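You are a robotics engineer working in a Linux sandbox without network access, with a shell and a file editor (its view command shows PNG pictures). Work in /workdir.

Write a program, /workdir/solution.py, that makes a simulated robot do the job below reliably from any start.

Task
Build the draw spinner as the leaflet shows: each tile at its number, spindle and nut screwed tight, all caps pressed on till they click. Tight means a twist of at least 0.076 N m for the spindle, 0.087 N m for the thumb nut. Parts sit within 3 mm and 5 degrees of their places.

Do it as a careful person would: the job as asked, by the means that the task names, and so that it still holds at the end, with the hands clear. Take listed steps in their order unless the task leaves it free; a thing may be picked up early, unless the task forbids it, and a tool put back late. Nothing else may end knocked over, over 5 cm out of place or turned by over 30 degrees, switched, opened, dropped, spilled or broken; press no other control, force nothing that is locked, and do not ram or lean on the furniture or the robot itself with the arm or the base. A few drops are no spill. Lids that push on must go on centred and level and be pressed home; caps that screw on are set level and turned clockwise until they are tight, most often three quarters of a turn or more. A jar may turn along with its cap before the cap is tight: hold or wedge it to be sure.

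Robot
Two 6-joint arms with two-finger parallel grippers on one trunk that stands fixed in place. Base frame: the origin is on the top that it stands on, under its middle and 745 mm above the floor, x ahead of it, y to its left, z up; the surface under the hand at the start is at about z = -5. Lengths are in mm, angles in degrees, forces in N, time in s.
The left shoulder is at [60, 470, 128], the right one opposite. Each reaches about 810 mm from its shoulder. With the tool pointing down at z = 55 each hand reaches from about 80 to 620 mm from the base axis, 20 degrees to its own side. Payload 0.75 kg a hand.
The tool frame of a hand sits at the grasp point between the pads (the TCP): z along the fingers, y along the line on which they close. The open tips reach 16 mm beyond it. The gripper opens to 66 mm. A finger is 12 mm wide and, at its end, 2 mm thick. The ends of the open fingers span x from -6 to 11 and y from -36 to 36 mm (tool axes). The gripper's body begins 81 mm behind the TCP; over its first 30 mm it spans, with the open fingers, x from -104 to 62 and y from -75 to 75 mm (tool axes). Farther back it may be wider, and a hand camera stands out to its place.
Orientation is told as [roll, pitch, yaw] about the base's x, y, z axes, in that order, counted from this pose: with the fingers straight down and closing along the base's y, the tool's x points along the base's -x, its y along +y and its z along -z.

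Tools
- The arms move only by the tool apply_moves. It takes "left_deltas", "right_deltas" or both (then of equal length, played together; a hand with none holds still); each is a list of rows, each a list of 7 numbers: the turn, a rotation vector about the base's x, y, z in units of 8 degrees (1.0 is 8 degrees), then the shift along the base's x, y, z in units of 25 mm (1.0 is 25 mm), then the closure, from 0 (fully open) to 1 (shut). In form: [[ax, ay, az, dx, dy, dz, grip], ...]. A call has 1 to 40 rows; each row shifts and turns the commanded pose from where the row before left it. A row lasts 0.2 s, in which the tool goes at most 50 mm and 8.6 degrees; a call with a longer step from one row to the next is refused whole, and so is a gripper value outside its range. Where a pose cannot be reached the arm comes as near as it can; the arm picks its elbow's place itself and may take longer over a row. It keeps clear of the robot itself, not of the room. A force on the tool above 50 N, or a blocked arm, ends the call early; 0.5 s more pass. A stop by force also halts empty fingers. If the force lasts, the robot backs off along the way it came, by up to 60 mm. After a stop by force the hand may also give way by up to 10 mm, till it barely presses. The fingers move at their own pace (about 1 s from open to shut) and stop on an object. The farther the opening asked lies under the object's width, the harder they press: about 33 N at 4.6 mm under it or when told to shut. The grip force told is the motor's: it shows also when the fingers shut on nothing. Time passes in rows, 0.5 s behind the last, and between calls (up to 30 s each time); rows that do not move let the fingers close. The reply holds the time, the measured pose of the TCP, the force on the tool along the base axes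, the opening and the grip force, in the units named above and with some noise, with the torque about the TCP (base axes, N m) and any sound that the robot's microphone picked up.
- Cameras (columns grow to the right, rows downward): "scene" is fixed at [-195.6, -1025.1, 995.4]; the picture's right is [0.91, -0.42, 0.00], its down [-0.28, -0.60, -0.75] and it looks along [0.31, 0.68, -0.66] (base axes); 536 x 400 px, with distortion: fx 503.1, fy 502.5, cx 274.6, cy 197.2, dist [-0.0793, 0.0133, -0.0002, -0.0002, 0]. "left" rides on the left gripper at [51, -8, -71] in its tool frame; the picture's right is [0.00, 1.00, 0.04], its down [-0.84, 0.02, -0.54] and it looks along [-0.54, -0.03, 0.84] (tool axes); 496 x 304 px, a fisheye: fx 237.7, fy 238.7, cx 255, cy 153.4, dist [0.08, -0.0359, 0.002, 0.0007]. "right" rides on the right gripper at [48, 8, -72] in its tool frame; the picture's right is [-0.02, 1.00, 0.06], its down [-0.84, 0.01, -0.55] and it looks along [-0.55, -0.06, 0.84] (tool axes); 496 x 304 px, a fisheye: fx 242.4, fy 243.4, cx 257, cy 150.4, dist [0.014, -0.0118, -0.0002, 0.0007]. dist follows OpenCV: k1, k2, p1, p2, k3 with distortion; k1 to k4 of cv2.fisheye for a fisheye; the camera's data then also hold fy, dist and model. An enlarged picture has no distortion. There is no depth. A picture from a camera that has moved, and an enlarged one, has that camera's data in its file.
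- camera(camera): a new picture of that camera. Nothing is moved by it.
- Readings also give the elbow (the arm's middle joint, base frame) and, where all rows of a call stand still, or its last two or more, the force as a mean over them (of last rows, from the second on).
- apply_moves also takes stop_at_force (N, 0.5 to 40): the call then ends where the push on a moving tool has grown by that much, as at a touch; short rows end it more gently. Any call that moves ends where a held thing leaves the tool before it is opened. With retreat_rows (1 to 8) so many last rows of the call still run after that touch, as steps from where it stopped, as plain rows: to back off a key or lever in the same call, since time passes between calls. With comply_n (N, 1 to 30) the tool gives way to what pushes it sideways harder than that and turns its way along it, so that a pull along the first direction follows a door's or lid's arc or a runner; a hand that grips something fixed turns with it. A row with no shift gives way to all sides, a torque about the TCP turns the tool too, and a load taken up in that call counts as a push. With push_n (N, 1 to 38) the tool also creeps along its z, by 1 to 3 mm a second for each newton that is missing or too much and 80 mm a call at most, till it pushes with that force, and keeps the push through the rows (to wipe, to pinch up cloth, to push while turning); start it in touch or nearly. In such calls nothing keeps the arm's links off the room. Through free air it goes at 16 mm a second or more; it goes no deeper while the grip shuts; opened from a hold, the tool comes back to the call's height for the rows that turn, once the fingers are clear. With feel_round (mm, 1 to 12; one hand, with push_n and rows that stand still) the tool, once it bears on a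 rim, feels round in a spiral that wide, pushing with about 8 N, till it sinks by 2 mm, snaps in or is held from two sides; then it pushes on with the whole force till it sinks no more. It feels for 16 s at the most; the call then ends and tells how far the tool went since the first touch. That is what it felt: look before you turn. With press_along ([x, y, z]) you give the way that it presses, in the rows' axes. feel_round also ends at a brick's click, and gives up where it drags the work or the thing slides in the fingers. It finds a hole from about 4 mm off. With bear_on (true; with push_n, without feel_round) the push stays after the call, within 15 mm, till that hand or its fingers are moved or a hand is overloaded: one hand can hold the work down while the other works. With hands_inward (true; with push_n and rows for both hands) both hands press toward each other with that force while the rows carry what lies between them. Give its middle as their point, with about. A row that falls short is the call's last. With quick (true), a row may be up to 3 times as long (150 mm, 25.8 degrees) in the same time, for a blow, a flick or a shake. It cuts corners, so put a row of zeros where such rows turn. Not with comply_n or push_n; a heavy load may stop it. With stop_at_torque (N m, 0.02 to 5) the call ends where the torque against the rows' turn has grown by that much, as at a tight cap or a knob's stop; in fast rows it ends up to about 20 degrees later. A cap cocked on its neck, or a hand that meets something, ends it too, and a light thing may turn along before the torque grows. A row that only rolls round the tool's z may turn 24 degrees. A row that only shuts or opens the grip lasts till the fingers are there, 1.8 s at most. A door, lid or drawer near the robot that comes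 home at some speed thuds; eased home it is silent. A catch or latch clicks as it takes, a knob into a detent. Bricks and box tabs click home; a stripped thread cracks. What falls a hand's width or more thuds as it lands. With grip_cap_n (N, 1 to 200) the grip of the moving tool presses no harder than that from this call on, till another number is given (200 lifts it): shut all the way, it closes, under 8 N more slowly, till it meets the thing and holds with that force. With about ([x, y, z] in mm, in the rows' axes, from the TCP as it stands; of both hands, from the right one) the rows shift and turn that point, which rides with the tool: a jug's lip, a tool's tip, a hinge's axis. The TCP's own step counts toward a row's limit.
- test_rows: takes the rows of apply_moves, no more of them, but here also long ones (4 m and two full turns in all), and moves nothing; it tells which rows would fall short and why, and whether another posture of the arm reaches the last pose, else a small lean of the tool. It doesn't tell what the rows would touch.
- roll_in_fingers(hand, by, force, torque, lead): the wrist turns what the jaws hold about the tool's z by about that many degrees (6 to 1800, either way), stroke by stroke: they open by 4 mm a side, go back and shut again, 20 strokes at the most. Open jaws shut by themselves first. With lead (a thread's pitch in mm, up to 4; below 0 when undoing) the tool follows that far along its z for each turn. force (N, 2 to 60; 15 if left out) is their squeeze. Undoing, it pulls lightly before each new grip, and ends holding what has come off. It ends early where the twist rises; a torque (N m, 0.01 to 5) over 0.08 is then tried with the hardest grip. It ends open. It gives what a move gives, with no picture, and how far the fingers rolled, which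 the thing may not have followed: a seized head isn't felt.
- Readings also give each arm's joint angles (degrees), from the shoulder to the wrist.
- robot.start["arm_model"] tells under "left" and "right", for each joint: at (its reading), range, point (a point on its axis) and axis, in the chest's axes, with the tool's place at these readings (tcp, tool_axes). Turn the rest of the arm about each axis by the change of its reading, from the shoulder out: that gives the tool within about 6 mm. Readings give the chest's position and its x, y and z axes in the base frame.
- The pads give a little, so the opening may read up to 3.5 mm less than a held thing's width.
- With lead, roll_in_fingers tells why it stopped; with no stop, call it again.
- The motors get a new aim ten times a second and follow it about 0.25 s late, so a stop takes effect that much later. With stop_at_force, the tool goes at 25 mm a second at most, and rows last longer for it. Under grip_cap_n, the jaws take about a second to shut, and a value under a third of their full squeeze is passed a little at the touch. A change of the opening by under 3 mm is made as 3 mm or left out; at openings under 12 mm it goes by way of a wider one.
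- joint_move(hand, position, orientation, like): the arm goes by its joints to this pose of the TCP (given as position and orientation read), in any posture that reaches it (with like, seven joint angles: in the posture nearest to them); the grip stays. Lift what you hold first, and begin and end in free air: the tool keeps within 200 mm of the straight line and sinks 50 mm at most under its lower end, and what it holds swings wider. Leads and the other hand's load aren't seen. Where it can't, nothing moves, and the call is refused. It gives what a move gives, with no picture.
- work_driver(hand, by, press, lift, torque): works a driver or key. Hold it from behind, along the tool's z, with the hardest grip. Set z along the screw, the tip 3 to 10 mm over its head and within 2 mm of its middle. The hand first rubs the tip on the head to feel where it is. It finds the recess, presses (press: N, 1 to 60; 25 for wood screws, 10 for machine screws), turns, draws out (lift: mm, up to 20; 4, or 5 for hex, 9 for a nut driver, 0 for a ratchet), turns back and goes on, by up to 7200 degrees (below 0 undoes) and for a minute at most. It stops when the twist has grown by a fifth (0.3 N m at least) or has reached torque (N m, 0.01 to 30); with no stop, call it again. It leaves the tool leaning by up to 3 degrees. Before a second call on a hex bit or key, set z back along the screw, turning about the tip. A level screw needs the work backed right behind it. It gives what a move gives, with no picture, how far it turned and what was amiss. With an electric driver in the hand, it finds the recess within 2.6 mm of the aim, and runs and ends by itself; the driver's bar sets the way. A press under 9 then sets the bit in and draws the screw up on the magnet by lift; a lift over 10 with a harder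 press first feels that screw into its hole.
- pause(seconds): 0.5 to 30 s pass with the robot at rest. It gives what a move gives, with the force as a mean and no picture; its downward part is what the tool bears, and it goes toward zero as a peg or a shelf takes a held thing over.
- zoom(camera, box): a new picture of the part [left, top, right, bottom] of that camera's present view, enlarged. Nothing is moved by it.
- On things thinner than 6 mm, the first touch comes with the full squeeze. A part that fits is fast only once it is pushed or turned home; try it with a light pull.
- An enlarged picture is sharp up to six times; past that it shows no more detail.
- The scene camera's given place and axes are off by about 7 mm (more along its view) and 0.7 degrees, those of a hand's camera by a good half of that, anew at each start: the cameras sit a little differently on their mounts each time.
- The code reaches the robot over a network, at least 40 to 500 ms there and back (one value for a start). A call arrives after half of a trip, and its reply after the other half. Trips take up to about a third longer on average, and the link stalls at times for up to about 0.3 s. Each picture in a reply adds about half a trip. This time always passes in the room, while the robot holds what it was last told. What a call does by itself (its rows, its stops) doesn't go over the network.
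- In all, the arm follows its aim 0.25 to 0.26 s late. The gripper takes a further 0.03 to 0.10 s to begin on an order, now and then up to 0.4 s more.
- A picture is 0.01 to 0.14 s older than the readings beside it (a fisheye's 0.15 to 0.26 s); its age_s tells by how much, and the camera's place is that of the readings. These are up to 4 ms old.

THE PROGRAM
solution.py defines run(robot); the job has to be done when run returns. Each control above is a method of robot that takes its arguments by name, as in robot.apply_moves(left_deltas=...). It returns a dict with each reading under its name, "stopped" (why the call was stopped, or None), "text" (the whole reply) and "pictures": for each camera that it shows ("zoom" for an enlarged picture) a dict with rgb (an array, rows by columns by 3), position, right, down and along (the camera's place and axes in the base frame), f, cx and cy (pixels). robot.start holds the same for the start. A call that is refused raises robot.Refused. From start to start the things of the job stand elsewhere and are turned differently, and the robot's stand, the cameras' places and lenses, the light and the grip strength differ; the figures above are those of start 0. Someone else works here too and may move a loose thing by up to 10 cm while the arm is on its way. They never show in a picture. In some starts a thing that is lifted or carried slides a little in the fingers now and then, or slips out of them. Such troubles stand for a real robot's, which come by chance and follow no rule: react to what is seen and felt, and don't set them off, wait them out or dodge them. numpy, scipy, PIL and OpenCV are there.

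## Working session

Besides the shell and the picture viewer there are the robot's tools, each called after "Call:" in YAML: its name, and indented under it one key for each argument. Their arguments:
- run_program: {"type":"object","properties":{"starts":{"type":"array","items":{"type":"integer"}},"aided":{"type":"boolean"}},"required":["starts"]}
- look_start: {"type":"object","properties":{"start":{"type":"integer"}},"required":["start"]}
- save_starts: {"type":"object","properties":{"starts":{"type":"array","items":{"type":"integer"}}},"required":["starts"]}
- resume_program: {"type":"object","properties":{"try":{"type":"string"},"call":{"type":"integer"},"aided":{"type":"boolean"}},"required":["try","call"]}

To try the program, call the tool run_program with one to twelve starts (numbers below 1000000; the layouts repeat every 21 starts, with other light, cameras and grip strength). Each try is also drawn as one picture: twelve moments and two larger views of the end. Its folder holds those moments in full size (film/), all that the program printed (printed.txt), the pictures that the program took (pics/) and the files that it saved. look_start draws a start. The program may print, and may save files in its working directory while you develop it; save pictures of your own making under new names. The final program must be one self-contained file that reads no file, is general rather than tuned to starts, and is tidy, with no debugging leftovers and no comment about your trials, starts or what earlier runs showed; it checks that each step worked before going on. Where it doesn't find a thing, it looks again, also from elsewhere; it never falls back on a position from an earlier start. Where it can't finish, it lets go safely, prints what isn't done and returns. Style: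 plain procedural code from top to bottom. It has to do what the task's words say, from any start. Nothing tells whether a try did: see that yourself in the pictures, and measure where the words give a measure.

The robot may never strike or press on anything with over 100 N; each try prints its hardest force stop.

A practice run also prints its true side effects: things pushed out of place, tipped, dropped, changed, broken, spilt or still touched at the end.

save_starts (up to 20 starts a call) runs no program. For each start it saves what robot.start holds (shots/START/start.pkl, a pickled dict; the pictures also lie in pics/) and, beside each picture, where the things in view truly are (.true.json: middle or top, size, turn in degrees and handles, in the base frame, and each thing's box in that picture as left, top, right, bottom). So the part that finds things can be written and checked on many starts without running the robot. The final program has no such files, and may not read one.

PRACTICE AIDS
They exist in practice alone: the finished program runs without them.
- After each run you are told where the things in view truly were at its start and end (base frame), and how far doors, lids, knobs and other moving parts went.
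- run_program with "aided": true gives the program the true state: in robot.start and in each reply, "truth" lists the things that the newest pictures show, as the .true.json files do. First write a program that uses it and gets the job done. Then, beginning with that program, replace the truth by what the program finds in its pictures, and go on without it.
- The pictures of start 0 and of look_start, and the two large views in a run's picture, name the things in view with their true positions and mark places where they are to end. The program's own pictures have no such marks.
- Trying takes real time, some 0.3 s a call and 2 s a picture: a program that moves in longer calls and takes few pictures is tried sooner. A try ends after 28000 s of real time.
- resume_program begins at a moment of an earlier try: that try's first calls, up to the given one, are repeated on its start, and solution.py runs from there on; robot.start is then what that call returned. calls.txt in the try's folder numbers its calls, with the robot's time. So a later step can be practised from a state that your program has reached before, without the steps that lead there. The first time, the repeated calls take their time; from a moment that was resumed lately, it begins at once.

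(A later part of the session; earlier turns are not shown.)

```bash
cd /workdir && cat src/30_see.py src/40_base.py src/45_cal.py src/47_leaflet.py
```

```text
# ---------------------------------------------------------------- pictures and outlines

# One finger in the tool frame, y counted from its pad: its outline as the camera sees it, and
# two convex pieces that cover it generously.
FINGER_OUTLINE = np.array([(13.98, 13.43, -10), (8.85, 1.56, 16.25), (8.89, -0.03, 16.25),
                           (-1.05, -0.12, 16.02), (-17.53, 4.5, -29)])
FINGER_PIECES = [
    np.array([*itertools.product((-1.8, 9.6), (-0.8, 2.3), [16.8]),
              *itertools.product((-18.5, 19), (2.5, 23.5), [-29])]),
    np.array([*itertools.product((-19, 22), (2.5, 55), [-27]),
              *itertools.product((-34, 26), (4, 55), [-70])])]


def make_view(hand, picture):
    arm = arms[hand]
    q = backward(hand, camera_pose(picture) @ inverse(arm["told_mount"]))
    view = dict(hand=hand, q=q, f=picture["f"], opening=now[hand + "_width"],
                middle=np.array([picture["cx"], picture["cy"]]) - 0.5,
                rgb=picture["rgb"].astype(np.float32) / 255)
    return locate_view(view)


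def locate_view(view):
    """Gives the view its camera pose and its finger mask by the present calibration."""
    mount = arms[view["hand"]]["mount"]
    view["tool"] = tool_pose(view["hand"], view["q"])
    view["camera"] = view["tool"] @ mount
    mask = np.zeros(view["rgb"].shape[:2], np.uint8)
    for side in (1, -1):
        for piece in FINGER_PIECES:
            corners = (piece + [0, view["opening"] / 2, 0]) * [1, side, 1]
            hull = cv2.convexHull(np.round(project(view, corners, mount)).astype(np.int32))
            cv2.fillConvexPoly(mask, hull, 1)
    view["fingers"] = mask > 0
    return view


def look(robot, hand, slope, half):
    """An enlarged picture round a line of sight; both are tangents of angles in the camera."""
    lens = arms[hand]["lens"]
    rows, columns = lens["rgb"].shape[:2]
    matrix = np.array([[lens["f"], 0, lens["cx"]], [0, lens["fy"], lens["cy"]], [0, 0, 1]])

    def box(x):
        corners = [x[0] - x[2], x[1] - 8, x[0] + x[2], x[1] + 8]
        return np.clip(corners, [0, 0, 12, 12], [columns - 12, rows - 12, columns, rows])

    def misfit(x):
        corners = box(x)[[0, 1, 2, 1, 0, 3, 2, 3]].reshape(1, 4, 2)
        seen = cv2.fisheye.undistortPoints(corners, matrix, np.array(lens["dist"], float))[0]
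        seen = np.clip(seen, -4, 4)
        return np.r_[(seen.max(0) + seen.min(0)) / 2 - slope, np.ptp(seen, axis=0).max() / 2 - half]

    x = least_squares(misfit, [columns / 2, rows / 2, 60], diff_step=1e-3,
                      bounds=([0, 8, 30], [columns, rows - 8, columns / 2])).x
    reply = robot.zoom(camera=hand, box=[int(round(v)) for v in box(x)])
    take_readings(reply)
    return make_view(hand, reply["pictures"]["zoom"])


def look_at(robot, hand, point, radius):
    """An enlarged picture that shows a ball round a point of the room."""
    seen = apply(inverse(tool_pose(hand) @ arms[hand]["mount"]), point)
    depth = max(seen[2], 30.0)
    return look(robot, hand, seen[:2] / depth, radius * np.linalg.norm(seen) / depth ** 2)


def project(view, points, camera=None):
    camera = view["camera"] if camera is None else camera
    seen = (np.asarray(points, float) - camera[:3, 3]) @ camera[:3, :3]
    return seen[..., :2] / np.maximum(seen[..., 2:], 1.0) * view["f"] + view["middle"]


def sample(image, pixels, outside=np.nan):
    """The image's values at an array (rows by columns by 2) of pixels."""
    pixels = np.clip(pixels, -9, 9999).astype(np.float32)
    return cv2.remap(image, pixels, None, cv2.INTER_LINEAR, borderValue=(outside,) * 4)


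def masked(view, image):
    image = image.copy()
    image[view["fingers"]] = np.nan
    return image


def pixels_and_normals(view, camera, points, tangents):
    pixels = project(view, points, camera)
    along = project(view, points + 0.1 * tangents, camera) - pixels
    along /= np.linalg.norm(along, axis=-1, keepdims=True) + 1e-9
    return pixels, np.stack([-along[..., 1], along[..., 0]], -1)


def find_edges(image, pixels, normals, reach):
    """The edge across each pixel: a fall of a plain image, any change of a colour image.

    Returns its offset along the normal, its strength and whether the place can be seen."""
    steps = np.arange(-reach - 2.5, reach + 2.6, 0.5)
    profile = sample(image, pixels[:, None] + steps[None, :, None] * normals[:, None])
    slope = -2 * ndimage.gaussian_filter1d(profile, 1.6, axis=1, order=1, mode="nearest",
                                           truncate=2.5)
    if slope.ndim == 3:
        slope = np.linalg.norm(slope, axis=2)
    hidden = np.isnan(slope)
    slope = np.nan_to_num(slope)
    best = (slope * np.exp(-0.5 * (steps / (1.2 * reach)) ** 2))[:, 4:-4].argmax(1) + 4
    each = np.arange(len(best))
    before, peak, after = slope[each, best - 1], slope[each, best], slope[each, best + 1]
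    fine = np.clip(0.5 * (before - after) / np.minimum(before - 2 * peak + after, -1e-9), -1, 1)
    visible = ~(hidden[each, best - 1] | hidden[each, best + 1] | hidden[:, len(steps) // 2])
    return steps[best] + 0.5 * fine, np.where(peak >= np.maximum(before, after), peak, 0), visible


def fit_outline(views, outline, camera_at, x, spread, reaches):
    """Adjusts x until a thing's outline lies on the edges in the views.

    camera_at(view, x) is the camera's pose in the thing's frame. outline(view, camera) lists the
    outline's pieces as (points, tangents, image, least strength). spread is the likely size of x.
    Returns x and, for each piece, its numbers of matched, of visible and of all points."""
    x, spread = np.array(x, float), np.array(spread, float)
    for reach in reaches:
        matches, counts = [], []
        for view in views:
            camera = camera_at(view, x)
            found = []
            for points, tangents, image, least in outline(view, camera):
                pixels, normals = pixels_and_normals(view, camera, points, tangents)
                offset, strength, visible = find_edges(image, pixels, normals, reach)
                good = visible & (strength > least)
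                found.append(np.c_[points, pixels + offset[:, None] * normals, normals][good])
                counts.append(((good & (abs(offset) < 1.2)).sum(), visible.sum(), len(points)))
            matches.append((view, np.vstack(found)))
        noise = 0.15 + reach / 8

        def misfit(x):
            errors = np.concatenate([((project(view, m[:, :3], camera_at(view, x)) - m[:, 3:5])
                                      * m[:, 5:]).sum(1) for view, m in matches]) / noise
            return np.r_[np.sign(errors) * np.sqrt(np.log1p(errors ** 2)) / 2, x / spread]

        x = least_squares(misfit, x, x_scale=spread, max_nfev=12).x
    return x, np.array(counts)


def segment(start, end, count):
    """Points and tangents along a straight edge, without its corners."""
    start, end = np.array(start, float), np.array(end, float)
    points = start + np.linspace(0, 1, count + 2)[1:-1, None] * (end - start)
    return points, np.tile((end - start) / np.linalg.norm(end - start), (count, 1))


def circle(radius, z, count=48):
    a = np.linspace(0, 2 * np.pi, count, endpoint=False)
    return (np.c_[radius * np.cos(a), radius * np.sin(a), np.full(count, z)],
            np.c_[-np.sin(a), np.cos(a), np.zeros(count)])


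def box(xs, ys, zs):
    return np.array(list(itertools.product(xs, ys, zs)), float)


def joined(pieces):
    return tuple(np.vstack(column) for column in zip(*pieces))


def lathe(*profile):
    return np.vstack([circle(radius, z)[0] for radius, z in profile])


def prism(half_outline, height):
    return np.array([(x, side * y, z) for x, y in half_outline for side in (1, -1)
                     for z in (0, height)])


def silhouette(view, camera, solids, spacing):
    """Points and tangents along the outer contour of a group of convex solids."""
    hulls, pieces = [], []
    for corners in solids:
        pixels = project(view, corners, camera).astype(np.float32)
        order = cv2.convexHull(pixels, clockwise=True, returnPoints=False).ravel()
        hulls.append(pixels[order])
        loop = corners[np.r_[order, order[0]]]
        sides = np.diff(loop, axis=0)
        lengths = np.linalg.norm(sides, axis=1) + 1e-9
        places = np.arange(spacing / 2, lengths.sum(), spacing)
        k = np.searchsorted(lengths.cumsum(), places)
        tangents = sides[k] / lengths[k, None]
        pieces.append((loop[k + 1] - (lengths.cumsum()[k] - places)[:, None] * tangents, tangents))
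    owners = np.concatenate([np.full(len(piece[0]), k) for k, piece in enumerate(pieces)])
    points, tangents = joined(pieces)
    free = [all(k == owner or cv2.pointPolygonTest(hull, pixel, True) < -0.5
                for k, hull in enumerate(hulls))
            for owner, pixel in zip(owners, project(view, points, camera).tolist())]
    return points[free], tangents[free]


def from_above(view, image, frame, xs, ys):
    """The image redrawn on a grid in a frame's xy plane: rows follow xs, columns follow ys."""
    x, y = np.meshgrid(xs, ys, indexing="ij")
    return sample(image, project(view, np.dstack([x, y, 0 * x]), inverse(frame) @ view["camera"]))


def balanced(view):
    """The picture divided by the table's colour, with the fingers left out."""
    rgb = view["rgb"]
    some = rgb[::4, ::4][~view["fingers"][::4, ::4]]
    grey = some[(some.min(1) > 0.3) & (np.ptp(some, axis=1) < 0.2 * some.max(1))]
    return masked(view, rgb / (np.median(grey, axis=0) if len(grey) > 50 else np.float32(0.7)))


# ---------------------------------------------------------------- the base

BASE_RADIUS, BASE_ROUNDING, BASE_HEIGHT = 120.0, 3.8, 25.0
LABEL_CIRCLE, LABEL_WIDTH, LABEL_HEIGHT = 106.0, 30.2, 16.2
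STUD_CIRCLE, STUD_HEIGHT, THREAD_HEIGHT = 80.0, 22.0, 9.0
NUMBERS = (1, 2, 3, 4, 5)
DIGIT_STROKES = {
    1: [(28, 32), (52, 15), (52, 79), (30, 79), (68, 79)],
    2: [(28, 20), (42, 15), (56, 19), (60, 32), (52, 52), (28, 79), (68, 79)],
    3: [(30, 17), (62, 17), (42, 45), (58, 48), (65, 62), (58, 76), (44, 80), (30, 77)],
    4: [(58, 82), (58, 15), (22, 59), (73, 59)],
    5: [(65, 17), (34, 17), (34, 44), (52, 45), (64, 58), (60, 74), (44, 80), (29, 77)]}


def place_frame(number):
    """The base's frame, turned so that x points at this number."""
    return yawed(-72 * (number - 1))


def label_edges():
    near, far = LABEL_CIRCLE - LABEL_HEIGHT / 2, LABEL_CIRCLE + LABEL_HEIGHT / 2
    side = LABEL_WIDTH / 2
    points, tangents = joined([segment((far, 2 - side, 0), (far, side - 2, 0), 9),
                               segment((far - 2, side, 0), (near + 2, side, 0), 5),
                               segment((near, side - 2, 0), (near, 2 - side, 0), 9),
                               segment((near + 2, -side, 0), (far - 2, -side, 0), 5)])
    return joined([(apply(place_frame(n), points), apply(place_frame(n), tangents))
                   for n in NUMBERS])


def rim_edges(eye):
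    """The line along which the rounded rim stands against the table."""
    outward, tangents = circle(1.0, 0.0, 120)
    core = outward * (BASE_RADIUS - BASE_ROUNDING) - [0, 0, BASE_ROUNDING]
    out, up = ((eye - core) * outward).sum(1), eye[2] + BASE_ROUNDING
    angle = np.arctan2(up, out) - np.arccos(np.minimum(BASE_ROUNDING / np.hypot(out, up), 1))
    points = core + BASE_ROUNDING * (np.cos(angle)[:, None] * outward
                                     + np.sin(angle)[:, None] * [0, 0, 1])
    return points[angle > 0], tangents[angle > 0]


def fit_base(view, guess, reaches, spread=(2, 2, 4, 12, 12, 8), with_labels=True):
    """The base's pose in this view and how many points of its rim and labels match."""
    wood = masked(view, view["rgb"][..., 0] - 2 * view["rgb"][..., 2])
    white = masked(view, view["rgb"][..., 2])
    labels = [(*label_edges(), white, 0.06)] if with_labels else []
    x, counts = fit_outline([view],
                            lambda _, camera: [(*rim_edges(camera[:3, 3]), wood, 0.04)] + labels,
                            lambda _, x: inverse(guess @ nudge(x)) @ view["camera"],
                            np.zeros(6), spread, reaches)
    return guess @ nudge(x), counts


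def digit_image(number):
    image = np.zeros((96, 96), np.float32)
    cv2.polylines(image, [np.array(DIGIT_STROKES[number], np.int32)], False, 1, 9)
    return cv2.GaussianBlur(cv2.resize(image[8:88, 8:88], (24, 24), interpolation=cv2.INTER_AREA),
                            (0, 0), 1.2)


def read_digit(view, frame, height):
    """How like each of the digits 1 to 5 the dark print at a frame's origin is."""
    grid = np.linspace(-0.54, 0.54, 48) * height
    patch = from_above(view, masked(view, view["rgb"].mean(2)), frame, grid, grid)
    if np.isnan(patch).any() or patch.std() < 0.02:
        return np.zeros(5)
    ink = -cv2.resize(patch, (24, 24), interpolation=cv2.INTER_AREA).ravel()
    return np.array([np.corrcoef(ink, digit_image(n).ravel())[0, 1] for n in NUMBERS])


def spot_base(views, height):
    """Roughly where the views show a wooden disc of the base's size."""
    xs, ys = np.arange(-30, 650, 3.0), np.arange(-420, 420, 3.0)
    votes = np.zeros((len(xs), len(ys)))
    for view in views:
        flat = from_above(view, balanced(view), shift(z=height), xs, ys)
        red, green, blue = np.moveaxis(flat, 2, 0)
        votes += (red > 1.2 * green) & (red < 2.1 * green) & (green > 1.1 * blue)
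        votes -= (blue > 0.8 * red) & (blue < 1.2 * red) & (blue > 0.6)
    radius = 3 * np.hypot(*np.mgrid[-46:47, -46:47])
    disc = (radius < BASE_RADIUS - 2) * 1.0 - (abs(radius - BASE_RADIUS - 10) < 8)
    score = cv2.filter2D(np.sign(votes), -1, disc, borderType=cv2.BORDER_CONSTANT)
    i, j = np.unravel_index(score.argmax(), score.shape)
    return shift(xs[i], ys[j], height)


def find_base(view, height):
    """Searches a view for the bare base and reads its numbers. Returns its pose or None."""
    base, _ = fit_base(view, spot_base([view], height), (14, 7, 3), with_labels=False)
    ring = np.stack([circle(LABEL_CIRCLE + d, 0, 360)[0] for d in (-6, 0, 6)])
    white = sample(masked(view, view["rgb"][..., 2]), project(view, apply(base, ring)))
    white = np.nan_to_num(white).reshape(15, 72).sum(0)
    base = base @ yawed(ndimage.uniform_filter1d(white, 16, mode="wrap").argmax())
    base, counts = fit_base(view, base, (5, 3, 2, 2))
    likeness = [read_digit(view, base @ place_frame(n) @ shift(LABEL_CIRCLE), 12.2) for n in NUMBERS]
    scores = np.array([np.trace(np.roll(likeness, -k, axis=0)) for k in range(5)])
    if counts[0, 0] < 35 or counts[1, 0] < 50 or np.diff(np.sort(scores))[-1] < 0.3:
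        return None
    return base @ place_frame(scores.argmax() + 1)


# ---------------------------------------------------------------- calibration

def upright_tool(x, y, z, yaw=0.0):
    return pose(rot("z", yaw) @ DOWN, (x, y, z))


def finger_edges(view, _):
    corners = FINGER_OUTLINE + [0, view["opening"] / 2, 0]
    points, tangents = joined([segment(a, b, count)
                               for a, b, count in zip(corners, corners[1:], (14, 1, 6, 20))])
    dark = -np.minimum(view["rgb"].mean(2), 0.6)
    return [(points * [1, side, 1], tangents * [side, 1, side], dark, 0.03) for side in (1, -1)]


def calibrate_camera(robot, hand):
    """Finds the camera's true place on the hand from the fingers' outline at three openings."""
    views = []
    for opening in (20, 43, FULL_OPENING):
        set_fingers(robot, hand, opening)
        views.append(look_at(robot, hand, apply(tool_pose(hand), TIPS - [0, 0, 10]), 48))
    told = arms[hand]["told_mount"]
    x, counts = fit_outline(views, finger_edges, lambda _, x: told @ nudge(x), np.zeros(6),
                            [0.35] * 3 + [5] * 3, (50, 30, 15, 8, 4, 2, 2))
    if counts[:, 0].sum() < 0.7 * counts[:, 2].sum():
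        return False
    arms[hand]["mount"] = told @ nudge(x)
    return True


def calibrate_arms(sightings):
    """Finds the joints' offsets with which all sightings of the base agree, and the base."""
    first, corners = sightings[0][1], circle(100, 0, 4)[0]
    in_tool = [inverse(view["tool"]) @ base for view, base in sightings]

    def adopt(x):
        table["base"] = pose(rot("z", x[3]), x[:3])
        table["z"] = x[2] - BASE_HEIGHT
        for hand, own in zip(HANDS, x[4:].reshape(2, 11)):
            arms[hand].update(flange=nudge(own[:6]), offsets=np.r_[own[6:], 0])

    def misfit(x):
        adopt(x)
        errors = np.ravel([apply(tool_pose(view["hand"], view["q"]) @ seen, corners)
                           - apply(table["base"], corners)
                           for (view, _), seen in zip(sightings, in_tool)]) / 0.4
        spread = [0.3, 0.3, 3, 1, 1, 1, 1.2, 0.7, 0.7, 2.5, 2] * 2
        return np.r_[errors / (1 + errors ** 2) ** 0.25, x[4:] / spread]

    adopt(least_squares(misfit, np.r_[first[:3, 3], heading(first[:, 0]), np.zeros(22)]).x)


def sight_base(robot, hand, base):
    """Looks at the base from several sides. Returns each view with the base's pose in it."""
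    sightings = []
    shoulder = arms[hand]["shoulder"]
    way, distance = heading(base[:3, 3] - shoulder), np.hypot(*(base[:3, 3] - shoulder)[:2])
    for nearer, aside, height, roll in ((0, 0, 200, 0), (150, 0, 200, 0), (0, -10, 170, 70),
                                        (0, 2, 170, 150), (0, 5, 170, -50), (0, 0, 150, -130)):
        bearing = way + aside * -SIDE[hand]
        x, y, _ = shoulder + rot("z", bearing)[:, 0] * (min(distance, 535) - nearer)
        move(robot, hand, upright_tool(x, y, height, bearing + roll * SIDE[hand]))
        view = look_at(robot, hand, base[:3, 3], 1.2 * BASE_RADIUS)
        found = find_base(view, base[2, 3])
        if found is not None:
            sightings.append((view, found))
    return sightings


# ---------------------------------------------------------------- the leaflet

LEAFLET = np.array([(0, -210, 0), (0, 210, 0), (300, 210, 0), (300, -210, 0)], float)
LEAFLET_SLOPE = 62
# The round drawings on it: middle and half axes, up the sheet and across it.
DRAWINGS = [(50, 26, 37, 55), (46, -129, 35, 35), (131, 52, 27, 40), (222, 152, 28, 45),
            (220, 52, 30, 39), (214, -50, 27, 39), (214, -152, 27, 39)]


def find_leaflet(views):
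    """The pose in which the leaflet's drawings show darkest against the paper round them."""
    ring = circle(1, 0, 10)[0]
    rims = [np.vstack([ring * [a * size, b * size, 0] + [x, y, 0] for x, y, a, b in DRAWINGS])
            for size in (0.8, 1.2)]
    feet = box(np.arange(280, 750, 6), np.arange(-400, 400, 6), [table["z"]])
    shades = [masked(view, np.log(view["rgb"][..., 2] + 0.03)) for view in views]
    best = (0, None)
    for angle in range(-24, 25, 3):
        stand, score = pose(rot("z", angle) @ rot("y", -LEAFLET_SLOPE)), 0
        for view, shade in zip(views, shades):
            inner, outer = (sample(shade, project(view, apply(stand, rim) + feet[:, None]))
                            for rim in rims)
            score = score + np.nan_to_num(np.tanh((outer - inner) / 0.4)).mean(1)
        if score.max() > best[0]:
            best = score.max(), shift(*feet[score.argmax()]) @ stand
    return best
```

```bash
cd /workdir && cat src/50_parts.py src/60_plan.py
```

```text
# ---------------------------------------------------------------- the parts

# solids: convex pieces; rings: radius and height of circles that show from above;
# area: how much of the table it covers.
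KINDS = {
    "tile": dict(area=3900, rings=[(4.8, 14)], solids=[prism(
        [(-42.05, 24.15)] + [(94 * np.cos(a) - 80, 94 * np.sin(a))
                             for a in np.linspace(0, 0.598, 9)], 14)]),
    "stud cap": dict(area=200, rings=[], solids=[
        lathe((7.95, 0), (7.95, 10.7), (6.7, 12.2), (4.6, 13.1), (1.4, 13.6))]),
    "spindle": dict(area=1100, rings=[(12.4, 24)], solids=[
        lathe((12.4, 0), (13, 0.6), (13, 23.4), (12.4, 24)), lathe((5.3, 24), (5.3, 65), (4.3, 66)),
        lathe((3.7, 66), (3.7, 87), (2.7, 88))]),
    "bearing": dict(area=700, rings=[(6, 10), (8.5, 10), (12.5, 10)],
                    solids=[lathe((15, 0.6), (15, 9.4))]),
    "arrow": dict(area=2900, rings=[(6, 20)], solids=[
        lathe((15, 0), (15, 19.5)), prism([(-70, 18), (-10, 5.5)], 5.5),
        prism([(10, 5.5), (57, 5.5)], 5.8), prism([(56.4, 13.7), (87.8, 0)], 5.5)]),
    "spacer": dict(area=450, rings=[(6, 10), (11.9, 10)], solids=[lathe((12, 0.5), (12, 9.5))]),
    "thumb nut": dict(area=650, rings=[(4.25, 12)], solids=[lathe((15, 1), (15, 11), (14, 12))]),
    "end cap": dict(area=310, rings=[(10, 12)], solids=[lathe((10, 0), (10, 12), (5, 17))]),
}
ROUND = ("stud cap", "spindle", "bearing", "spacer", "thumb nut", "end cap")
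# A part on its side is a kind of its own, with an upright frame on the table.
LYING = {"spindle": shift(z=16.2) @ pose(rot("y", 98.2))}
KINDS.update({"lying " + kind: dict(area=KINDS[kind]["area"], rings=[],
                                    solids=[apply(rest, solid) for solid in KINDS[kind]["solids"]])
              for kind, rest in LYING.items()})
HUES = [(-25, 22, ["tile"]), (22, 62, ["tile", "stud cap", "thumb nut"]), (56, 105, ["end cap"]),
        (105, 185, ["tile"]), (185, 246, ["tile"]), (246, 325, ["tile"])]


def standing(kind):
    return kind.replace("lying ", "")


@functools.lru_cache(None)
def surface_of(kind):
    """Points all over a part, a few millimetres apart."""
    points = []
    for corners in KINDS[kind]["solids"]:
        low, high = corners.min(0), corners.max(0)
        grid = box(*[np.linspace(a, b, int((b - a) / 5) + 2) for a, b in zip(low, high)])
        planes = ConvexHull(corners).equations
        points += [corners[::1 + len(corners) // 48],
                   grid[(grid @ planes[:, :3].T + planes[:, 3]).max(1) < 1.5]]
    return np.vstack(points)


def size_of(kind):
    return np.ptp(np.vstack(KINDS[kind]["solids"]), axis=0)


def middle_of(kind, frame):
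    return apply(frame, np.vstack(KINDS[kind]["solids"]).min(0) + size_of(kind) / 2)


def turned(frame, point, angle):
    """The pose turned about the upright line through a point."""
    return shift(*point) @ yawed(angle) @ shift(*-point) @ frame


def part_edges(view, camera, kind):
    """The part's contour, and the rings on it if the camera is above them."""
    contour = silhouette(view, camera, KINDS[kind]["solids"], min(size_of(kind).max() / 18, 3.5))
    return [contour] + [circle(radius, z, 28) for radius, z in KINDS[kind]["rings"]
                        if camera[2, 3] > z + 20]


def disc(radius):
    return cv2.getStructuringElement(cv2.MORPH_ELLIPSE, (2 * radius + 1,) * 2)


def covered(view, frame, solids, margin):
    """A mask of where the solids show, widened by so many pixels."""
    mask = np.zeros(view["rgb"].shape[:2], np.uint8)
    for corners in solids:
        pixels = project(view, apply(frame, corners)).clip(-9999, 9999)
        cv2.fillConvexPoly(mask, cv2.convexHull(np.round(pixels).astype(np.int32)), 1)
    return cv2.dilate(mask, disc(margin)) > 0


def square_grid(half, step):
    steps = np.arange(-half, half + step / 2, step)
    return box(steps, steps, [0])


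def search_part(view, kind, poses, offsets, slack, mask=None):
    """The pose, shifted by one of the offsets, whose outline best meets edges within the slack.

    With a mask, the contour should also have the mask on its inside only."""
    image, best = masked(view, view["rgb"]), (-np.inf, None)
    for frame in poses:
        camera = inverse(frame) @ view["camera"]
        pieces = part_edges(view, camera, kind)
        points, tangents = joined(pieces)
        across = pixels_and_normals(view, camera, points, tangents)[1]
        across *= max(slack * view["f"] / apply(inverse(camera), points.mean(0))[2], 1.5)
        pixels = project(view, apply(frame, points) + offsets[:, None])
        step = sample(image, pixels - across) - sample(image, pixels + across)
        score = np.nan_to_num(np.tanh(abs(step).sum(2) / 0.3), nan=0.4).mean(1)
        if mask is not None:
            inside = sample(mask, pixels - across, 0) - sample(mask, pixels + across, 0)
            score += 1.5 * inside[:, :len(pieces[0][0])].mean(1)
        if score.max() > best[0]:
            best = score.max(), shift(*offsets[score.argmax()]) @ frame
    return best[1]


def fit_part(view, kind, guess, axes, spread, reaches=(5, 3, 2)):
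    """Refines a pose by turns about and shifts along the given axes.

    Returns it with the share of its visible outline that matches and the share that is visible."""
    image = masked(view, view["rgb"])

    def moved(x):
        return axes @ nudge(x) @ inverse(axes) @ guess

    x, counts = fit_outline(
        [view], lambda _, camera: [(*edge, image, 0.02) for edge in part_edges(view, camera, kind)],
        lambda _, x: inverse(moved(x)) @ view["camera"], np.zeros(6), spread, reaches)
    matched, visible, every = counts.sum(0)
    return moved(x), matched / max(visible, 1), visible / every


def follow(view, kind, frame, slack, angles=(0,), mask=None):
    """Fits a resting part near a pose: shifted by up to the slack and turned by one of the angles."""
    middle, turns = middle_of(kind, frame), kind not in ROUND
    poses = [turned(frame, middle, angle) for angle in (angles if turns else [0])]
    frame = search_part(view, kind, poses, square_grid(slack, 0.7), 0.8, mask)
    return fit_part(view, kind, frame, shift(*middle), [0.2, 0.2, 3 if turns else 0.01, 3, 3, 1.2])


def blobs(view, mask, height):
    """The middle and area of each patch of a mask, taken as lying at this height."""
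    xs, ys = view["camera"][:2, 3:] + np.arange(-330, 330, 1.5)
    flat = from_above(view, mask, shift(z=height), xs, ys) > 0.5
    _, _, stats, middles = cv2.connectedComponentsWithStats(flat.astype(np.uint8))
    return [(np.array([xs[0] + 1.5 * i, ys[0] + 1.5 * j]), 1.5 ** 2 * area)
            for (j, i), area in zip(middles[1:], stats[1:, cv2.CC_STAT_AREA])]


def ring_spots(view, grey, height, radii, shades):
    """The places at this height that show concentric rings of these shades."""
    xs, ys = view["camera"][:2, 3:] + np.arange(-330, 330, 1.0)
    flat = np.nan_to_num(from_above(view, grey, shift(z=height), xs, ys), nan=1.0)
    pattern = np.float32(shades)[np.searchsorted(radii, np.hypot(*np.mgrid[-13:14, -13:14]))]
    likeness = cv2.matchTemplate(flat, pattern, cv2.TM_CCOEFF_NORMED)
    likeness[cv2.matchTemplate(flat, pattern, cv2.TM_CCOEFF) < 0.2 * pattern.var() * pattern.size] = 0
    peaks = np.argwhere((likeness > 0.5) & (likeness == cv2.dilate(likeness, disc(7))))
    return [np.array([xs[i + 13], ys[j + 13]]) for i, j in peaks]


def resting_at(kind, spot, angle):
    """The pose of a part whose middle is over a spot."""
    return shift(*spot) @ yawed(angle) @ shift(*-middle_of(kind, np.eye(4))[:2])


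def examine(view, kind, spot, mask):
    """Fits a part that rests near a spot. Returns what is known of it, or None if it isn't there."""
    large = size_of(kind).max() > 50
    poses = [resting_at(kind, spot, angle) for angle in range(0, 360, 360 if kind in ROUND else 8)]
    frame = search_part(view, kind, poses, square_grid(20, 2.5) if large else square_grid(6, 1),
                        3 if large else 1.2, mask)
    frame, matched, visible = follow(view, kind, frame, 3.5 if large else 1.4,
                                     np.linspace(-6, 6, 9), mask)
    if visible < 0.65 or matched < 0.3:
        return None
    part = dict(kind=kind, pose=frame, match=matched,
                range=np.linalg.norm(middle_of(kind, frame) - view["camera"][:3, 3]))
    if kind != "tile":
        return part
    likeness = abs(read_digit(view, frame @ shift(-24.9, 0, 14), 25.6))
    return dict(part, number=int(likeness.argmax()) + 1) if likeness.max() > 0.3 else None


def find_parts(view, kinds):
    """The loose parts of these kinds that a view seems to show on the table."""
    level, found = table["z"], []
    rgb = np.nan_to_num(balanced(view), nan=1.0)
    hue, colourful, bright = np.moveaxis(
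        cv2.cvtColor(cv2.GaussianBlur(rgb, (0, 0), 1.0), cv2.COLOR_RGB2HSV), 2, 0)
    base = [lathe((BASE_RADIUS, -2), (BASE_RADIUS, -BASE_HEIGHT))]
    free = ~(view["fingers"] | covered(view, table["base"], base, 1)
             | covered(view, table["leaflet"], [LEAFLET * [0.7, 1, 1]], 1))

    def consider(kind, spot, mask=None):
        reach = min(np.hypot(*(spot - arm["shoulder"][:2])) for arm in arms.values())
        if kind in kinds and spot[0] > -130 and 100 < reach < 700:
            found.extend(filter(None, [examine(view, kind, (*spot, level), mask)]))

    def consider_blobs(mask, likely):
        mask = (mask & free).astype(np.float32)
        for (spot, area), kind in itertools.product(blobs(view, mask, level + 9), KINDS):
            if standing(kind) in likely and 0.5 < area / KINDS[kind]["area"] < 3.2:
                consider(kind, spot, mask)

    for low, high, likely in HUES:
        consider_blobs(((hue - low) % 360 < high - low) & (colourful > 0.3) & (bright > 0.2), likely)
    consider_blobs(cv2.morphologyEx(((bright < 0.58) & (colourful < 0.3)).astype(np.uint8),
                                    cv2.MORPH_OPEN, disc(2)) > 0, ["arrow"])
    for kind, radii, shades in (("bearing", (6, 8.5, 12.5, 15), (0.4, 1, 0.3, 1, 0.8)),
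                                ("spacer", (6, 12), (0.4, 1.1, 0.75))):
        for spot in ring_spots(view, np.where(free, rgb[..., 2], 1), level + 10, radii, shades):
            consider(kind, spot)
    for part in found + table["parts"]:
        if part["match"] > 0.6:
            free &= ~covered(view, part["pose"], KINDS[part["kind"]]["solids"], 4)
    shade = np.sqrt(view["rgb"].mean(2))
    grain = abs(cv2.GaussianBlur(shade, (0, 0), 1.0) - cv2.GaussianBlur(shade, (0, 0), 2.0))
    steel = ((grain > 7 * max(np.median(grain), 0.0005)) & free).astype(np.uint8)
    steel = cv2.erode(cv2.dilate(steel, disc(5)), disc(7))
    steel = cv2.morphologyEx(steel * (colourful < 0.3), cv2.MORPH_OPEN, disc(3))
    consider_blobs(steel > 0, ["spindle"])
    return found


def shows(view, point):
    """Whether a point is near the camera and in the picture, beside the fingers."""
    seen = apply(inverse(view["camera"]), point)
    column, row = project(view, point)
    rows, columns = view["fingers"].shape
    return (seen[2] > 0 and np.linalg.norm(seen) < 520 and 12 < column < columns - 12
            and 12 < row < rows - 12 and not view["fingers"][int(row), int(column)])


def gap_between(points, others):
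    """The least distance between two sets of points, seen from above."""
    return cKDTree(points[:, :2]).query(others[:, :2])[0].min()


def points_on(part):
    return apply(part["pose"], surface_of(part["kind"]))


def missing_kinds():
    known = [standing(part["kind"]) for part in table["parts"]]
    return [kind for kind in KINDS
            if known.count(standing(kind)) < (5 if standing(kind) in ("tile", "stud cap") else 1)]


def is_new(part):
    return part["kind"] in missing_kinds() and all(
        part.get("number", 0) != other.get("number")
        and gap_between(points_on(part), points_on(other)) > 2 for other in table["parts"])


def note_parts(views, least):
    """Adds the missing parts that match at least so well. Each is checked in all views of its place."""
    found = []
    seen = [part for view in views for part in find_parts(view, missing_kinds()) if is_new(part)]
    for part in sorted(seen, key=lambda part: part["range"] / 1000 - part["match"]):
        kind, frame = part["kind"], part["pose"]
        if not any(kind == other["kind"] and abs(frame - other["pose"])[:3, 3].max() < 7
                   for other in found):
            fits = [follow(view, kind, frame, 5) for view in views if shows(view, middle_of(kind, frame))]
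            matches = sorted(matched for _, matched, visible in fits if visible > 0.6)
            found.append(dict(part, match=np.mean([part["match"], *matches[-3:]])))
    for part in sorted(found, key=lambda part: -part["match"]):
        if part["match"] > least and is_new(part):
            table["parts"].append(part)
            log(' found', part['kind'], part.get('number'), middle_of(part['kind'], part['pose']), part['match'])  #dev


# ---------------------------------------------------------------- room and reach

# Where the fingertips take a part, how wide it is there, and how the hand may be turned to it.
ANY_TURN = range(0, 360, 15)
GRIPS = {"tile": ((-14, 0, 3), 56, (90, 270)), "stud cap": ((0, 0, 3), 16, ANY_TURN),
         "spindle": ((0, 0, 8), 26, ANY_TURN), "lying spindle": ((38, 0, 3), 11, (0, 180)),
         "bearing": ((0, 0, 2.5), 30, ANY_TURN), "arrow": ((0, 0, 5), 30, (0, 180)),
         "spacer": ((0, 0, 2.5), 24, ANY_TURN), "thumb nut": ((0, 0, 2.5), 30, ANY_TURN),
         "end cap": ((0, 0, 3), 20, ANY_TURN)}
SCREWED = ("spindle", "thumb nut")
LEANS = (0, 10, -10, 20, -20, 30, -30)
STEEP_LEANS = (40, -40, 36, -36, 44, -44)   # with which a lying part can be stood up
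UNFIT = 1e4                                 # the cost of a pose that cannot be taken


@functools.lru_cache(None)
def hand_solids(hand, opening):
    """The hand's convex pieces as hulls, each with the gap that it should keep."""
    finger = [np.vstack([box((-6, 10), (0, 2), [16]), box((-18, 18), (0, 22), [-29])]),
              np.vstack([box((-18, 18), (0, 22), [-29]), box((-34, 28), (0, 50), [-50, -81])])]
    fingers = [(piece + [0, opening / 2, 0]) * [1, side, 1] for side in (1, -1) for piece in finger]
    body = [box((-104, 62), (-75, 75), (-160, -81)), box((-45, 45), (-45, 45), (-235, -160)),
            box(*[(-17, 17)] * 3) + arms[hand]["told_mount"][:3, 3]]
    return [(ConvexHull(corners), 8) for corners in fingers] + [
        (ConvexHull(corners), 30) for corners in body]


def column(x, y, radius, heights):
    return np.vstack([circle(radius, z, 12 + int(radius / 2))[0] for z in heights]) + [x, y, 0]


def obstacles(without=None):
    """Points on everything that stands on the table, leaving out one part."""
    fittings = [column(0, 0, r, [0]) for r in (BASE_RADIUS, 110, 100)]
    fittings += [apply(place_frame(n), column(STUD_CIRCLE, 0, 4, [STUD_HEIGHT])) for n in NUMBERS]
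    points = [apply(table["base"], np.vstack(fittings)), column(0, 0, 50, (10, 30, 50))]
    points += [column(-0.25 * max(z - 100, 0), 0, 36, [z]) for z in range(70, 460, 25)]
    points += [column(*arm["shoulder"][:2], 66, range(10, 180, 25)) for arm in arms.values()]
    sheet = box(np.arange(0, 301, 15), np.arange(-210, 211, 15), [0])
    back = shift(300) @ pose(rot("y", 2 * LEAFLET_SLOPE))
    points += [apply(table["leaflet"], sheet), apply(table["leaflet"] @ back, sheet)]
    return np.vstack(points + [points_on(part) for part in table["parts"] if part is not without])


def joint_cost(hand, tool):
    """How near the arm comes to its limits at this pose."""
    q = joints_for(hand, tool)
    spare = np.minimum(q - LIMITS[0], LIMITS[1] - q) - 4
    if spare.min() < 0:
        return UNFIT
    return (np.maximum([0, 5, 40, 10, 12, 12] - spare, 0) ** 2).sum() / 8 + (q[5] / 100) ** 2


def crowding(hand, tool, opening, points, load=()):
    """How near the hand, and a load given as hulls, come to the points and to the table."""
    near = apply(inverse(tool), points[((points - tool[:3, 3]) ** 2).sum(1) < 250 ** 2])
    cost = 0.0
    for hull, wanted in [*hand_solids(hand, round(opening)), *((hull, 14) for hull in load)]:
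        some = near[((near > hull.min_bound - wanted) & (near < hull.max_bound + wanted)).all(1)]
        gap = (some @ hull.equations[:, :3].T + hull.equations[:, 3]).max(1).min(initial=wanted)
        if wanted > 20:
            gap = min(gap, 1.5 * (apply(tool, hull.points)[:, 2].min() - table["z"]))
        if gap < 0.15 * wanted:
            return UNFIT
        cost += 150 * (1 - gap / wanted) ** 2
    return cost


def pose_cost(hand, tool, opening, points, rise):
    """The cost of coming down to a pose from so much higher up."""
    cost = joint_cost(hand, shift(z=rise) @ tool) + joint_cost(hand, tool)
    return cost if cost >= UNFIT else cost + crowding(hand, tool, opening, points)


def grasp_pose(kind, frame, turn, lean):
    """The tool pose that holds a part at this pose, leaning about the line between the pads."""
    pads = TIPS * ([0, 1, 1] if kind in SCREWED and lean == 0 else 1)
    return (frame @ shift(*GRIPS[kind][0]) @ shift(z=0.06 * abs(lean))
            @ pose(rot("z", turn) @ DOWN @ rot("y", lean)) @ shift(*-pads))


def opening_for(kind):
    return float(np.clip(GRIPS[kind][1] + 13, 29, FULL_OPENING))


def rise_over(kind):
    """How far over its grasp the hand looks at a part."""
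    return max(size_of(kind)[2] + 5, 40)


def best_grasp(hand, kind, frames, turns, lean, points, rise):
    """The cheapest way to hold a part at one of these poses: cost, tool pose, the part's pose."""
    options = [(grasp_pose(kind, frame, turn, lean), frame) for frame in frames for turn in turns]
    costs = [pose_cost(hand, tool, opening_for(kind), points, rise) for tool, _ in options]
    return (min(costs), *options[int(np.argmin(costs))])


def plan_carry(kind, source, targets, rise, points, leans):
    """The best hand and grasp to take a part from its pose to one of the targets."""
    best = dict(cost=UNFIT)
    choices = [ANY_TURN] if kind in ROUND else [[turn] for turn in GRIPS[kind][2]]
    for lean, hand, turns in itertools.product(leans, HANDS, choices):
        cost = (abs(lean) - leans[0]) ** 2 / 10
        if cost < best["cost"]:
            take = best_grasp(hand, kind, [source], turns, lean, points, rise_over(kind))
            if cost + take[0] < best["cost"]:
                put = best_grasp(hand, kind, targets, turns, lean, points, rise)
                if cost + take[0] + put[0] < best["cost"]:
                    best = dict(cost=cost + take[0] + put[0], hand=hand, take=take[1],
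                                target=put[1] @ inverse(take[1]) @ source)
                    best['lean'] = lean  #dev
    return best


def free_places(kind, points, near):
    """Poses in which a part can rest clear of all else: between the arms, and near a point."""
    size = size_of(kind)[:2]
    spots = box(np.arange(60, 520, 15), np.arange(-540, 541, 15), [table["z"]])
    gaps = cKDTree(points[:, :2]).query(spots[:, :2])[0]
    gaps[np.hypot(*(spots - table["base"][:3, 3])[:, :2].T) < BASE_RADIUS] = 0
    offsets = [(spots - arm["shoulder"])[:, :2] for arm in arms.values()]
    gaps = np.min([gaps, *[(abs(offset) - [110, 125]).max(1) for offset in offsets]], axis=0)
    reaches = np.linalg.norm(offsets, axis=2)
    chosen = []
    for cost in (reaches.max(0) - 1.5 * np.minimum(gaps, size.max() / 2 + 25),
                 np.linalg.norm(spots - near, axis=1) / 4 + abs(reaches.min(0) - 380) / 2
                 - 2 * np.minimum(gaps, 90)):
        cost[gaps < size.min() / 2 + 12] = np.inf
        for _ in range(6):
            if np.isfinite(cost.min()):
                chosen.append(spots[cost.argmin()])
                cost[np.linalg.norm(spots - chosen[-1], axis=1) < 25] = np.inf
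    places = [resting_at(kind, spot, angle) for spot in chosen
              for angle in range(0, 360, 360 if kind in ROUND else 30)]
    tree = cKDTree(points[:, :2])
    rooms = [tree.query(apply(place, surface_of(kind))[:, :2])[0].min() for place in places]
    return [(place, max(30 - room, 0)) for place, room in zip(places, rooms) if room > 10]


def stood_up(kind, place):
    """The poses of a lying part's frame in which the part stands at this place."""
    return [place @ yawed(angle) @ inverse(LYING[standing(kind)]) for angle in ANY_TURN]


def plan_relay(part, points, onward, stand_up=False):
    """The best carry to a free place. onward(place) is the cost of going on from there."""
    kind, best = part["kind"], dict(cost=UNFIT)
    rests_as = standing(kind) if stand_up else kind
    for place, cost in free_places(rests_as, points, part["pose"][:3, 3]):
        cost += onward(place)
        if cost < best["cost"] - 10:
            plan = plan_carry(kind, part["pose"], stood_up(kind, place) if stand_up else [place],
                              rise_over(rests_as), points, STEEP_LEANS if stand_up else LEANS)
            if plan["cost"] + cost < best["cost"]:
                best = dict(plan, cost=plan["cost"] + cost, rests_as=rests_as)
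    return best


def plan_next(part, targets, rise):
    """The next carry on a part's way to one of the targets: there, or first to a better place."""
    kind, points = part["kind"], obstacles(without=part)

    def direct(place):
        leans = [0] if standing(kind) in SCREWED else LEANS
        return plan_carry(standing(kind), place, targets, rise, points, leans)

    if kind == standing(kind):
        first = direct(part["pose"])

        def onward(place):
            return direct(place)["cost"]
    else:
        first = plan_relay(part, points, lambda place: min(direct(place)["cost"] / 5, 80), True)

        def onward(place):
            return plan_carry(kind, place, stood_up(kind, place), 90, points, STEEP_LEANS)["cost"] + 80
    detour = 100 * (1 + part.get("relays", 0))
    second = plan_relay(part, points, onward) if first["cost"] > detour + 60 else first
    plan = second if second["cost"] + detour < first["cost"] else first
    log('PLAN', kind, part.get('number'), plan.get('hand'), first['cost'], second['cost'], 'lean', plan.get('lean'), plan.get('rests_as'), part['pose'][:3, 3], plan.get('target', np.eye(4))[:3, 3])  #dev
    if plan["cost"] >= UNFIT:
        raise Trouble(f"no hand can bring the {kind} to its place")
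    return plan


def raised(hand, tool, height, radius=598):
    """A pose lifted till the fingertips are so high, and drawn in till the wrist is so near."""
    tool = shift(z=max(table["z"] + height - apply(tool, TIPS)[2], 0)) @ tool
    wrist = apply(tool, (0, 0, -HAND_LENGTH)) - arms[hand]["shoulder"]
    excess = 1 - np.sqrt(radius ** 2 - wrist[2] ** 2) / np.hypot(*wrist[:2])
    return shift(*-max(excess, 0) * wrist[:2]) @ tool


def travel(robot, hand, tool, part=None):
    """Goes to a pose by the lowest free way: up, across and down. A part may be in the hand."""
    start, points = tool_pose(hand), obstacles(without=part)
    solids = [apply(part["held"], solid) for solid in KINDS[part["kind"]]["solids"]] if part else []
    load, best = [ConvexHull(solid) for solid in solids], (np.inf, None)

    def lowest(frame):
        return apply(frame, np.vstack([TIPS, *solids]))[:, 2].min()

    for height, radius in itertools.product((45, 70, 90, 125, 160, 220), (598, 520, 440)):
        cost = (height + 598 - radius) / 5
        stops = [start, raised(hand, start, height), raised(hand, start, height, radius),
                 raised(hand, tool, height, radius), raised(hand, tool, height), tool]
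        for a, b in zip(stops[1:4], stops[2:5]):
            first, last = joints_for(hand, a), joints_for(hand, b)
            count = int(np.linalg.norm((a - b)[:3, 3]) / 12 + abs(first - last)[3:].max() / 8)
            floor = min(lowest(a), lowest(b), table["z"] + 30) - 5
            for q in joint_path(first, last, count)[1:]:
                if cost < best[0]:
                    between = tool_pose(hand, q)
                    cost += crowding(hand, between, now[hand + "_width"], points, load)
                    cost += UNFIT * (lowest(between) < floor)
        if cost < best[0]:
            best = cost, stops
    if best[0] > 1000: log('  TRAVEL COST', best[0], start[:3, 3], tool[:3, 3])  #dev
    stops = best[1][1:]
    for stop, following in zip(stops, stops[1:]):
        if abs(stop - following).max() > 0.1 and abs(stop - tool_pose(hand))[:3, 3].max() > 8:
            move(robot, hand, stop)
    move(robot, hand, tool)


def park(robot, hand):
    """Takes a hand to its own side, high over the table."""
    home = upright_tool(330, 450 * SIDE[hand], 200)
    if abs(tool_pose(hand) - home)[:3, 3].max() > 60:
        travel(robot, hand, home)


def make_room(robot, hand):
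    park(robot, "left" if hand == "right" else "right")
```

```bash
cd /workdir && cat dev/rec.py dev/tail.py dev/lib.py dev/tr.py dev/v2.py dev/st.py; ls runs | tail -20; du -sh runs; df -h . | tail -1
```

```text
# ---- development recorder (not part of the final program) ----
import pickle as _pk, time as _tm, os as _os
cv2.setNumThreads(1)
np.set_printoptions(precision=1,suppress=True,linewidth=200)
def six(T): return np.r_[turn_between(np.eye(4),T),T[:3,3]]
_N=[0]
def log(*a):
    with open('log.txt','a') as f: print(_N[0],*[round(float(x),2) if isinstance(x,(float,np.floating)) else x for x in a],file=f)
def restore(run,call):
    with open(f'/workdir/runs/{run}/state.pkl','rb') as f:
        while True:
            try: n,a,t=_pk.load(f)
            except EOFError: break
            for h in HANDS: arms[h].update(a[h])
            table.clear(); table.update(t)
            if n>=call: break
    _N[0]=call
class Rec:
    def __init__(s, robot):
        s._r=robot; s.start=robot.start; s.Refused=robot.Refused; s.t0=_tm.time(); s.first=True
        s.f=open('log.pkl','wb'); s.g=open('state.pkl','wb'); s._put('start',{},robot.start)
    def _put(s,name,kw,r):
        d=dict(r); d['pictures']={c:{k:v for k,v in p.items() if k!='rgb'} for c,p in r.get('pictures',{}).items()}
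        _pk.dump((_N[0],name,kw,d,_tm.time()-s.t0),s.f); s.f.flush()
    def note(s,name,**kw):
        _pk.dump((_N[0],'note:'+name,kw,{},_tm.time()-s.t0),s.f); s.f.flush()
    def keep(s):
        _pk.dump((_N[0],{h:{k:v for k,v in arms[h].items() if k!='lens' or s.first} for h in HANDS},table),s.g); s.g.flush(); s.first=False
    def __getattr__(s,name):
        fn=getattr(s._r,name)
        def call(**kw):
            s.keep(); _N[0]+=1
            r=fn(**kw); s._put(name,kw,r)
            if name not in('zoom','camera'):
                odd=[l for l in r['text'].split('\n') if l and not l.startswith(('time','left_','right_','chest','left joints allow','right joints allow'))]
                if odd: log('!',name,' | '.join(odd)[:400])
            return r
        return call
def truth(robot,step):
    T=robot.camera(camera='scene').get('truth') or []
    name=['','yellow','green team','red','blue','purple'][step[1]] if step[0]=='tile' else step[0]
    seat=table['base']@(place_frame(step[1])@shift(STUD_CIRCLE) if step[1] else np.eye(4))
    c=[(apply(inverse(seat),t['centre']).round(1).tolist(),t['yaw'],t['tilt']) for t in T if name in t['name']]
    return sorted(c,key=lambda c:np.hypot(*c[0][:2]))[:1]
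_run=run
def run(robot):
    import traceback
    robot=Rec(robot)
    try: _run(robot)
    except Exception: log(traceback.format_exc()[-1500:]); print('CRASH')
    robot.keep()
import glob as _g
from util import *
for _f in sorted(_g.glob('/workdir/src/*.py')): exec(compile(open(_f).read(),_f,'exec'))
class Fake:
    def __init__(s,start): s.start=start
def open_run(run):
    S,V=views(run if '/' in run else '/workdir/runs/'+run)
    for h in HANDS:
        if h in S['pictures']: S['pictures'][h]['rgb']=np.zeros((304,496,3),np.uint8)
    set_up(Fake(S)); return S,V
def mk(v):
    now.update(v['now']); p=dict(v['p']); p['rgb']=rgb(p); return make_view(v['h'],p)
def draw(view,cam,pieces,sc=1,mask=True):
    im=(view['rgb'][:,:,::-1]*255).astype(np.uint8); im=cv2.resize(im,None,fx=sc,fy=sc,interpolation=cv2.INTER_CUBIC if sc>1 else cv2.INTER_AREA)
    if mask:
        cs,_=cv2.findContours(view['fingers'].astype(np.uint8),cv2.RETR_LIST,cv2.CHAIN_APPROX_SIMPLE); cv2.drawContours(im,[(c*sc).astype(np.int32) for c in cs],-1,(255,128,0),1)
    for pc in pieces:
        for u in project(view,pc[0],cam):
            if abs(u).max()<2000: cv2.circle(im,tuple(np.round(((u+0.5)*sc-0.5)*16).astype(int)),14,(255,0,255),-1,cv2.LINE_AA,4)
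    return im
def save(ims,cols,name='a'):
    h=max(i.shape[0] for i in ims); w=max(i.shape[1] for i in ims); rows=(len(ims)+cols-1)//cols
    G=np.zeros((rows*h,cols*w,3),np.uint8)
    for k,i in enumerate(ims): G[k//cols*h:k//cols*h+i.shape[0],k%cols*w:k%cols*w+i.shape[1]]=i
    cv2.imwrite(f'/workdir/dev/out/{name}.png',G)
def six(T): return np.r_[turn_between(np.eye(4),T),T[:3,3]]
def calibrated(run):
    "opens a run with the calibration that it noted, or one made here"
    S,V=open_run(run); f=f'/workdir/dev/out/cal_{run}.pkl'; kw=None
    for n,name,k,r,t in load(run):
        if name=='note:cal': kw=k; break
    if kw is None and os.path.exists(f): kw=pickle.load(open(f,'rb'))
    if kw is None:
        for h in HANDS:
            told=arms[h]['told_mount']
            x,c=fit_outline([mk(v) for v in V if v['tag']=='fingers' and v['h']==h],finger_edges,lambda _,x:told@nudge(x),np.zeros(6),[.35]*3+[5]*3,(50,30,15,8,4,2,2)); arms[h]['mount']=told@nudge(x)
        ws=[mk(v) for v in V if v['tag']=='base']; sg=[(w,find_base(w,19)) for w in ws]; sg=[s for s in sg if s[1] is not None]; print(run,len(sg),'of',len(ws))
        calibrate_arms(sg); kw=dict(arms={h:{k:v for k,v in arms[h].items() if k!='lens'} for h in HANDS},table=dict(table)); pickle.dump(kw,open(f,'wb'))
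    for h in HANDS: arms[h].update(kw['arms'][h])
    table.update(kw['table']); table['z']=table['base'][2,3]-BASE_HEIGHT; return S,V
def resumed(run,first):
    calibrated(first); return views('/workdir/runs/'+run)[1]
def show(V,tags,sc=0.6,cols=6,lo=0,hi=1e9,dots=True):
    ims=[]
    for v in V:
        if (v['tag'] in tags or not tags) and lo<=v['n']<=hi:
            w=mk(v); n=v['note']; cam=inverse(n['pose'])@w['camera'] if n.get('pose') is not None else None
            pcs=[] if cam is None or not dots else part_edges(w,cam,n['kind']) if 'kind' in n else [label_edges(),rim_edges(cam[:3,3])]
            im=draw(w,cam,pcs,sc,dots); cv2.putText(im,f"{v['n']} {v['tag']}",(3,14),0,.5,(0,255,255),1); ims.append(im)
    save(ims,cols)

def log(*a): pass
# trace calls: python3 tr.py run hand lo hi
exec(open("lib.py").read())
import sys
run,h,lo,hi=sys.argv[1],sys.argv[2],int(sys.argv[3]),int(sys.argv[4])
calibrated(run); A={}
with open(f'/workdir/runs/{run}/state.pkl','rb') as f:
    while True:
        try: n,a,t=pickle.load(f)
        except EOFError: break
        A[n]=(a,t)
np.set_printoptions(precision=1)
for n,name,kw,r,t in load(run):
    if lo<=n<=hi and name in('apply_moves','joint_move'):
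        now.update(r); a=A[n][0][h]; q=joints(h)
        print(n,len(kw.get(h+'_deltas',[])),(apply(tool_pose(h),TIPS)-A[n][1]['base'][:3,3]),'lag',np.array2string(a['aim']-q,precision=2),r[h+'_force'],r[h+'_torque'][2],r[h+'_width'],q.round() if n==lo or len(sys.argv)>5 else '', a['drift'] if n==lo else '')
# python3 v2.py scale cols run:n,n,n run:n ...   (append d for dots)
exec(open("lib.py").read())
import sys
sc=float(sys.argv[1]); cols=int(sys.argv[2]); ims=[]
for a in sys.argv[3:]:
    run,ns=a.split(':'); run=os.path.basename(glob.glob('/workdir/runs/'+run.replace('_','_start'))[0]); S,V=calibrated(run)
    for n in ns.split(','):
        dots=n.endswith('d'); n=int(n.rstrip('d')); v=min(V,key=lambda v:abs(v['n']-n+0.1)); w=mk(v); nt=v['note']
        cam=inverse(nt['pose'])@w['camera'] if nt.get('pose') is not None else None
        pcs=[] if cam is None or not dots else part_edges(w,cam,nt['kind']) if 'kind' in nt else [label_edges(),rim_edges(cam[:3,3])]
        im=draw(w,cam,pcs,sc,dots); cv2.putText(im,f"{run[9:]} {v['n']} {v['tag']}",(3,14),0,.5,(0,255,255),1); ims.append(im)
save(ims,cols)
# statistics of logs: python3 st.py 026
import sys,glob,re,numpy as np,collections
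np.set_printoptions(precision=2,suppress=True,linewidth=200)
D=collections.defaultdict(list); odd=[]
for f in sorted(sum([glob.glob(f'/workdir/runs/{a}*/log.txt') for a in sys.argv[2:]],[])):
    kind=None
    for l in open(f):
        w=l.split()
        if len(w)<2: continue
        if w[1]=='PLAN': kind=' '.join(x for x in w[2:4] if x!='None' and not x.isdigit())
        if w[1] in sys.argv[1].split(','):
            v=[float(x) for x in re.findall(r'-?\d+\.?\d*',l)]; D[w[1],kind].append(v[1:])
            if w[1]=='held' and (max(map(abs,v[2:5]))>2.5 or max(map(abs,v[5:8]))>1.2): odd.append((f.split('/')[-2],kind,l.strip()))
for k in sorted(D):
    a=np.array(D[k]); n={'held':3,'close':2,'shut':2,'after':2}.get(k[0],0)
    print(k,len(a),'rms',np.sqrt((a[:,:a.shape[1]-n]**2).mean(0)).round(1),*(['match',np.percentile(a[:,-n:].max(1) if n==3 else a[:,-n],[0,10,50])] if n else []))
for o in odd: print(*o)
023_start3
024_start3
025_start21
025_start22
025_start23
025_start24
025_start25
025_start26
025_start27
025_start28
025_start29
025_start30
025_start31
026_start42
026_start43
026_start44
026_start47
026_start48
026_start50
027_start50
1.3G	runs
/dev/vda        252G  2.8G   79G   4% /
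```

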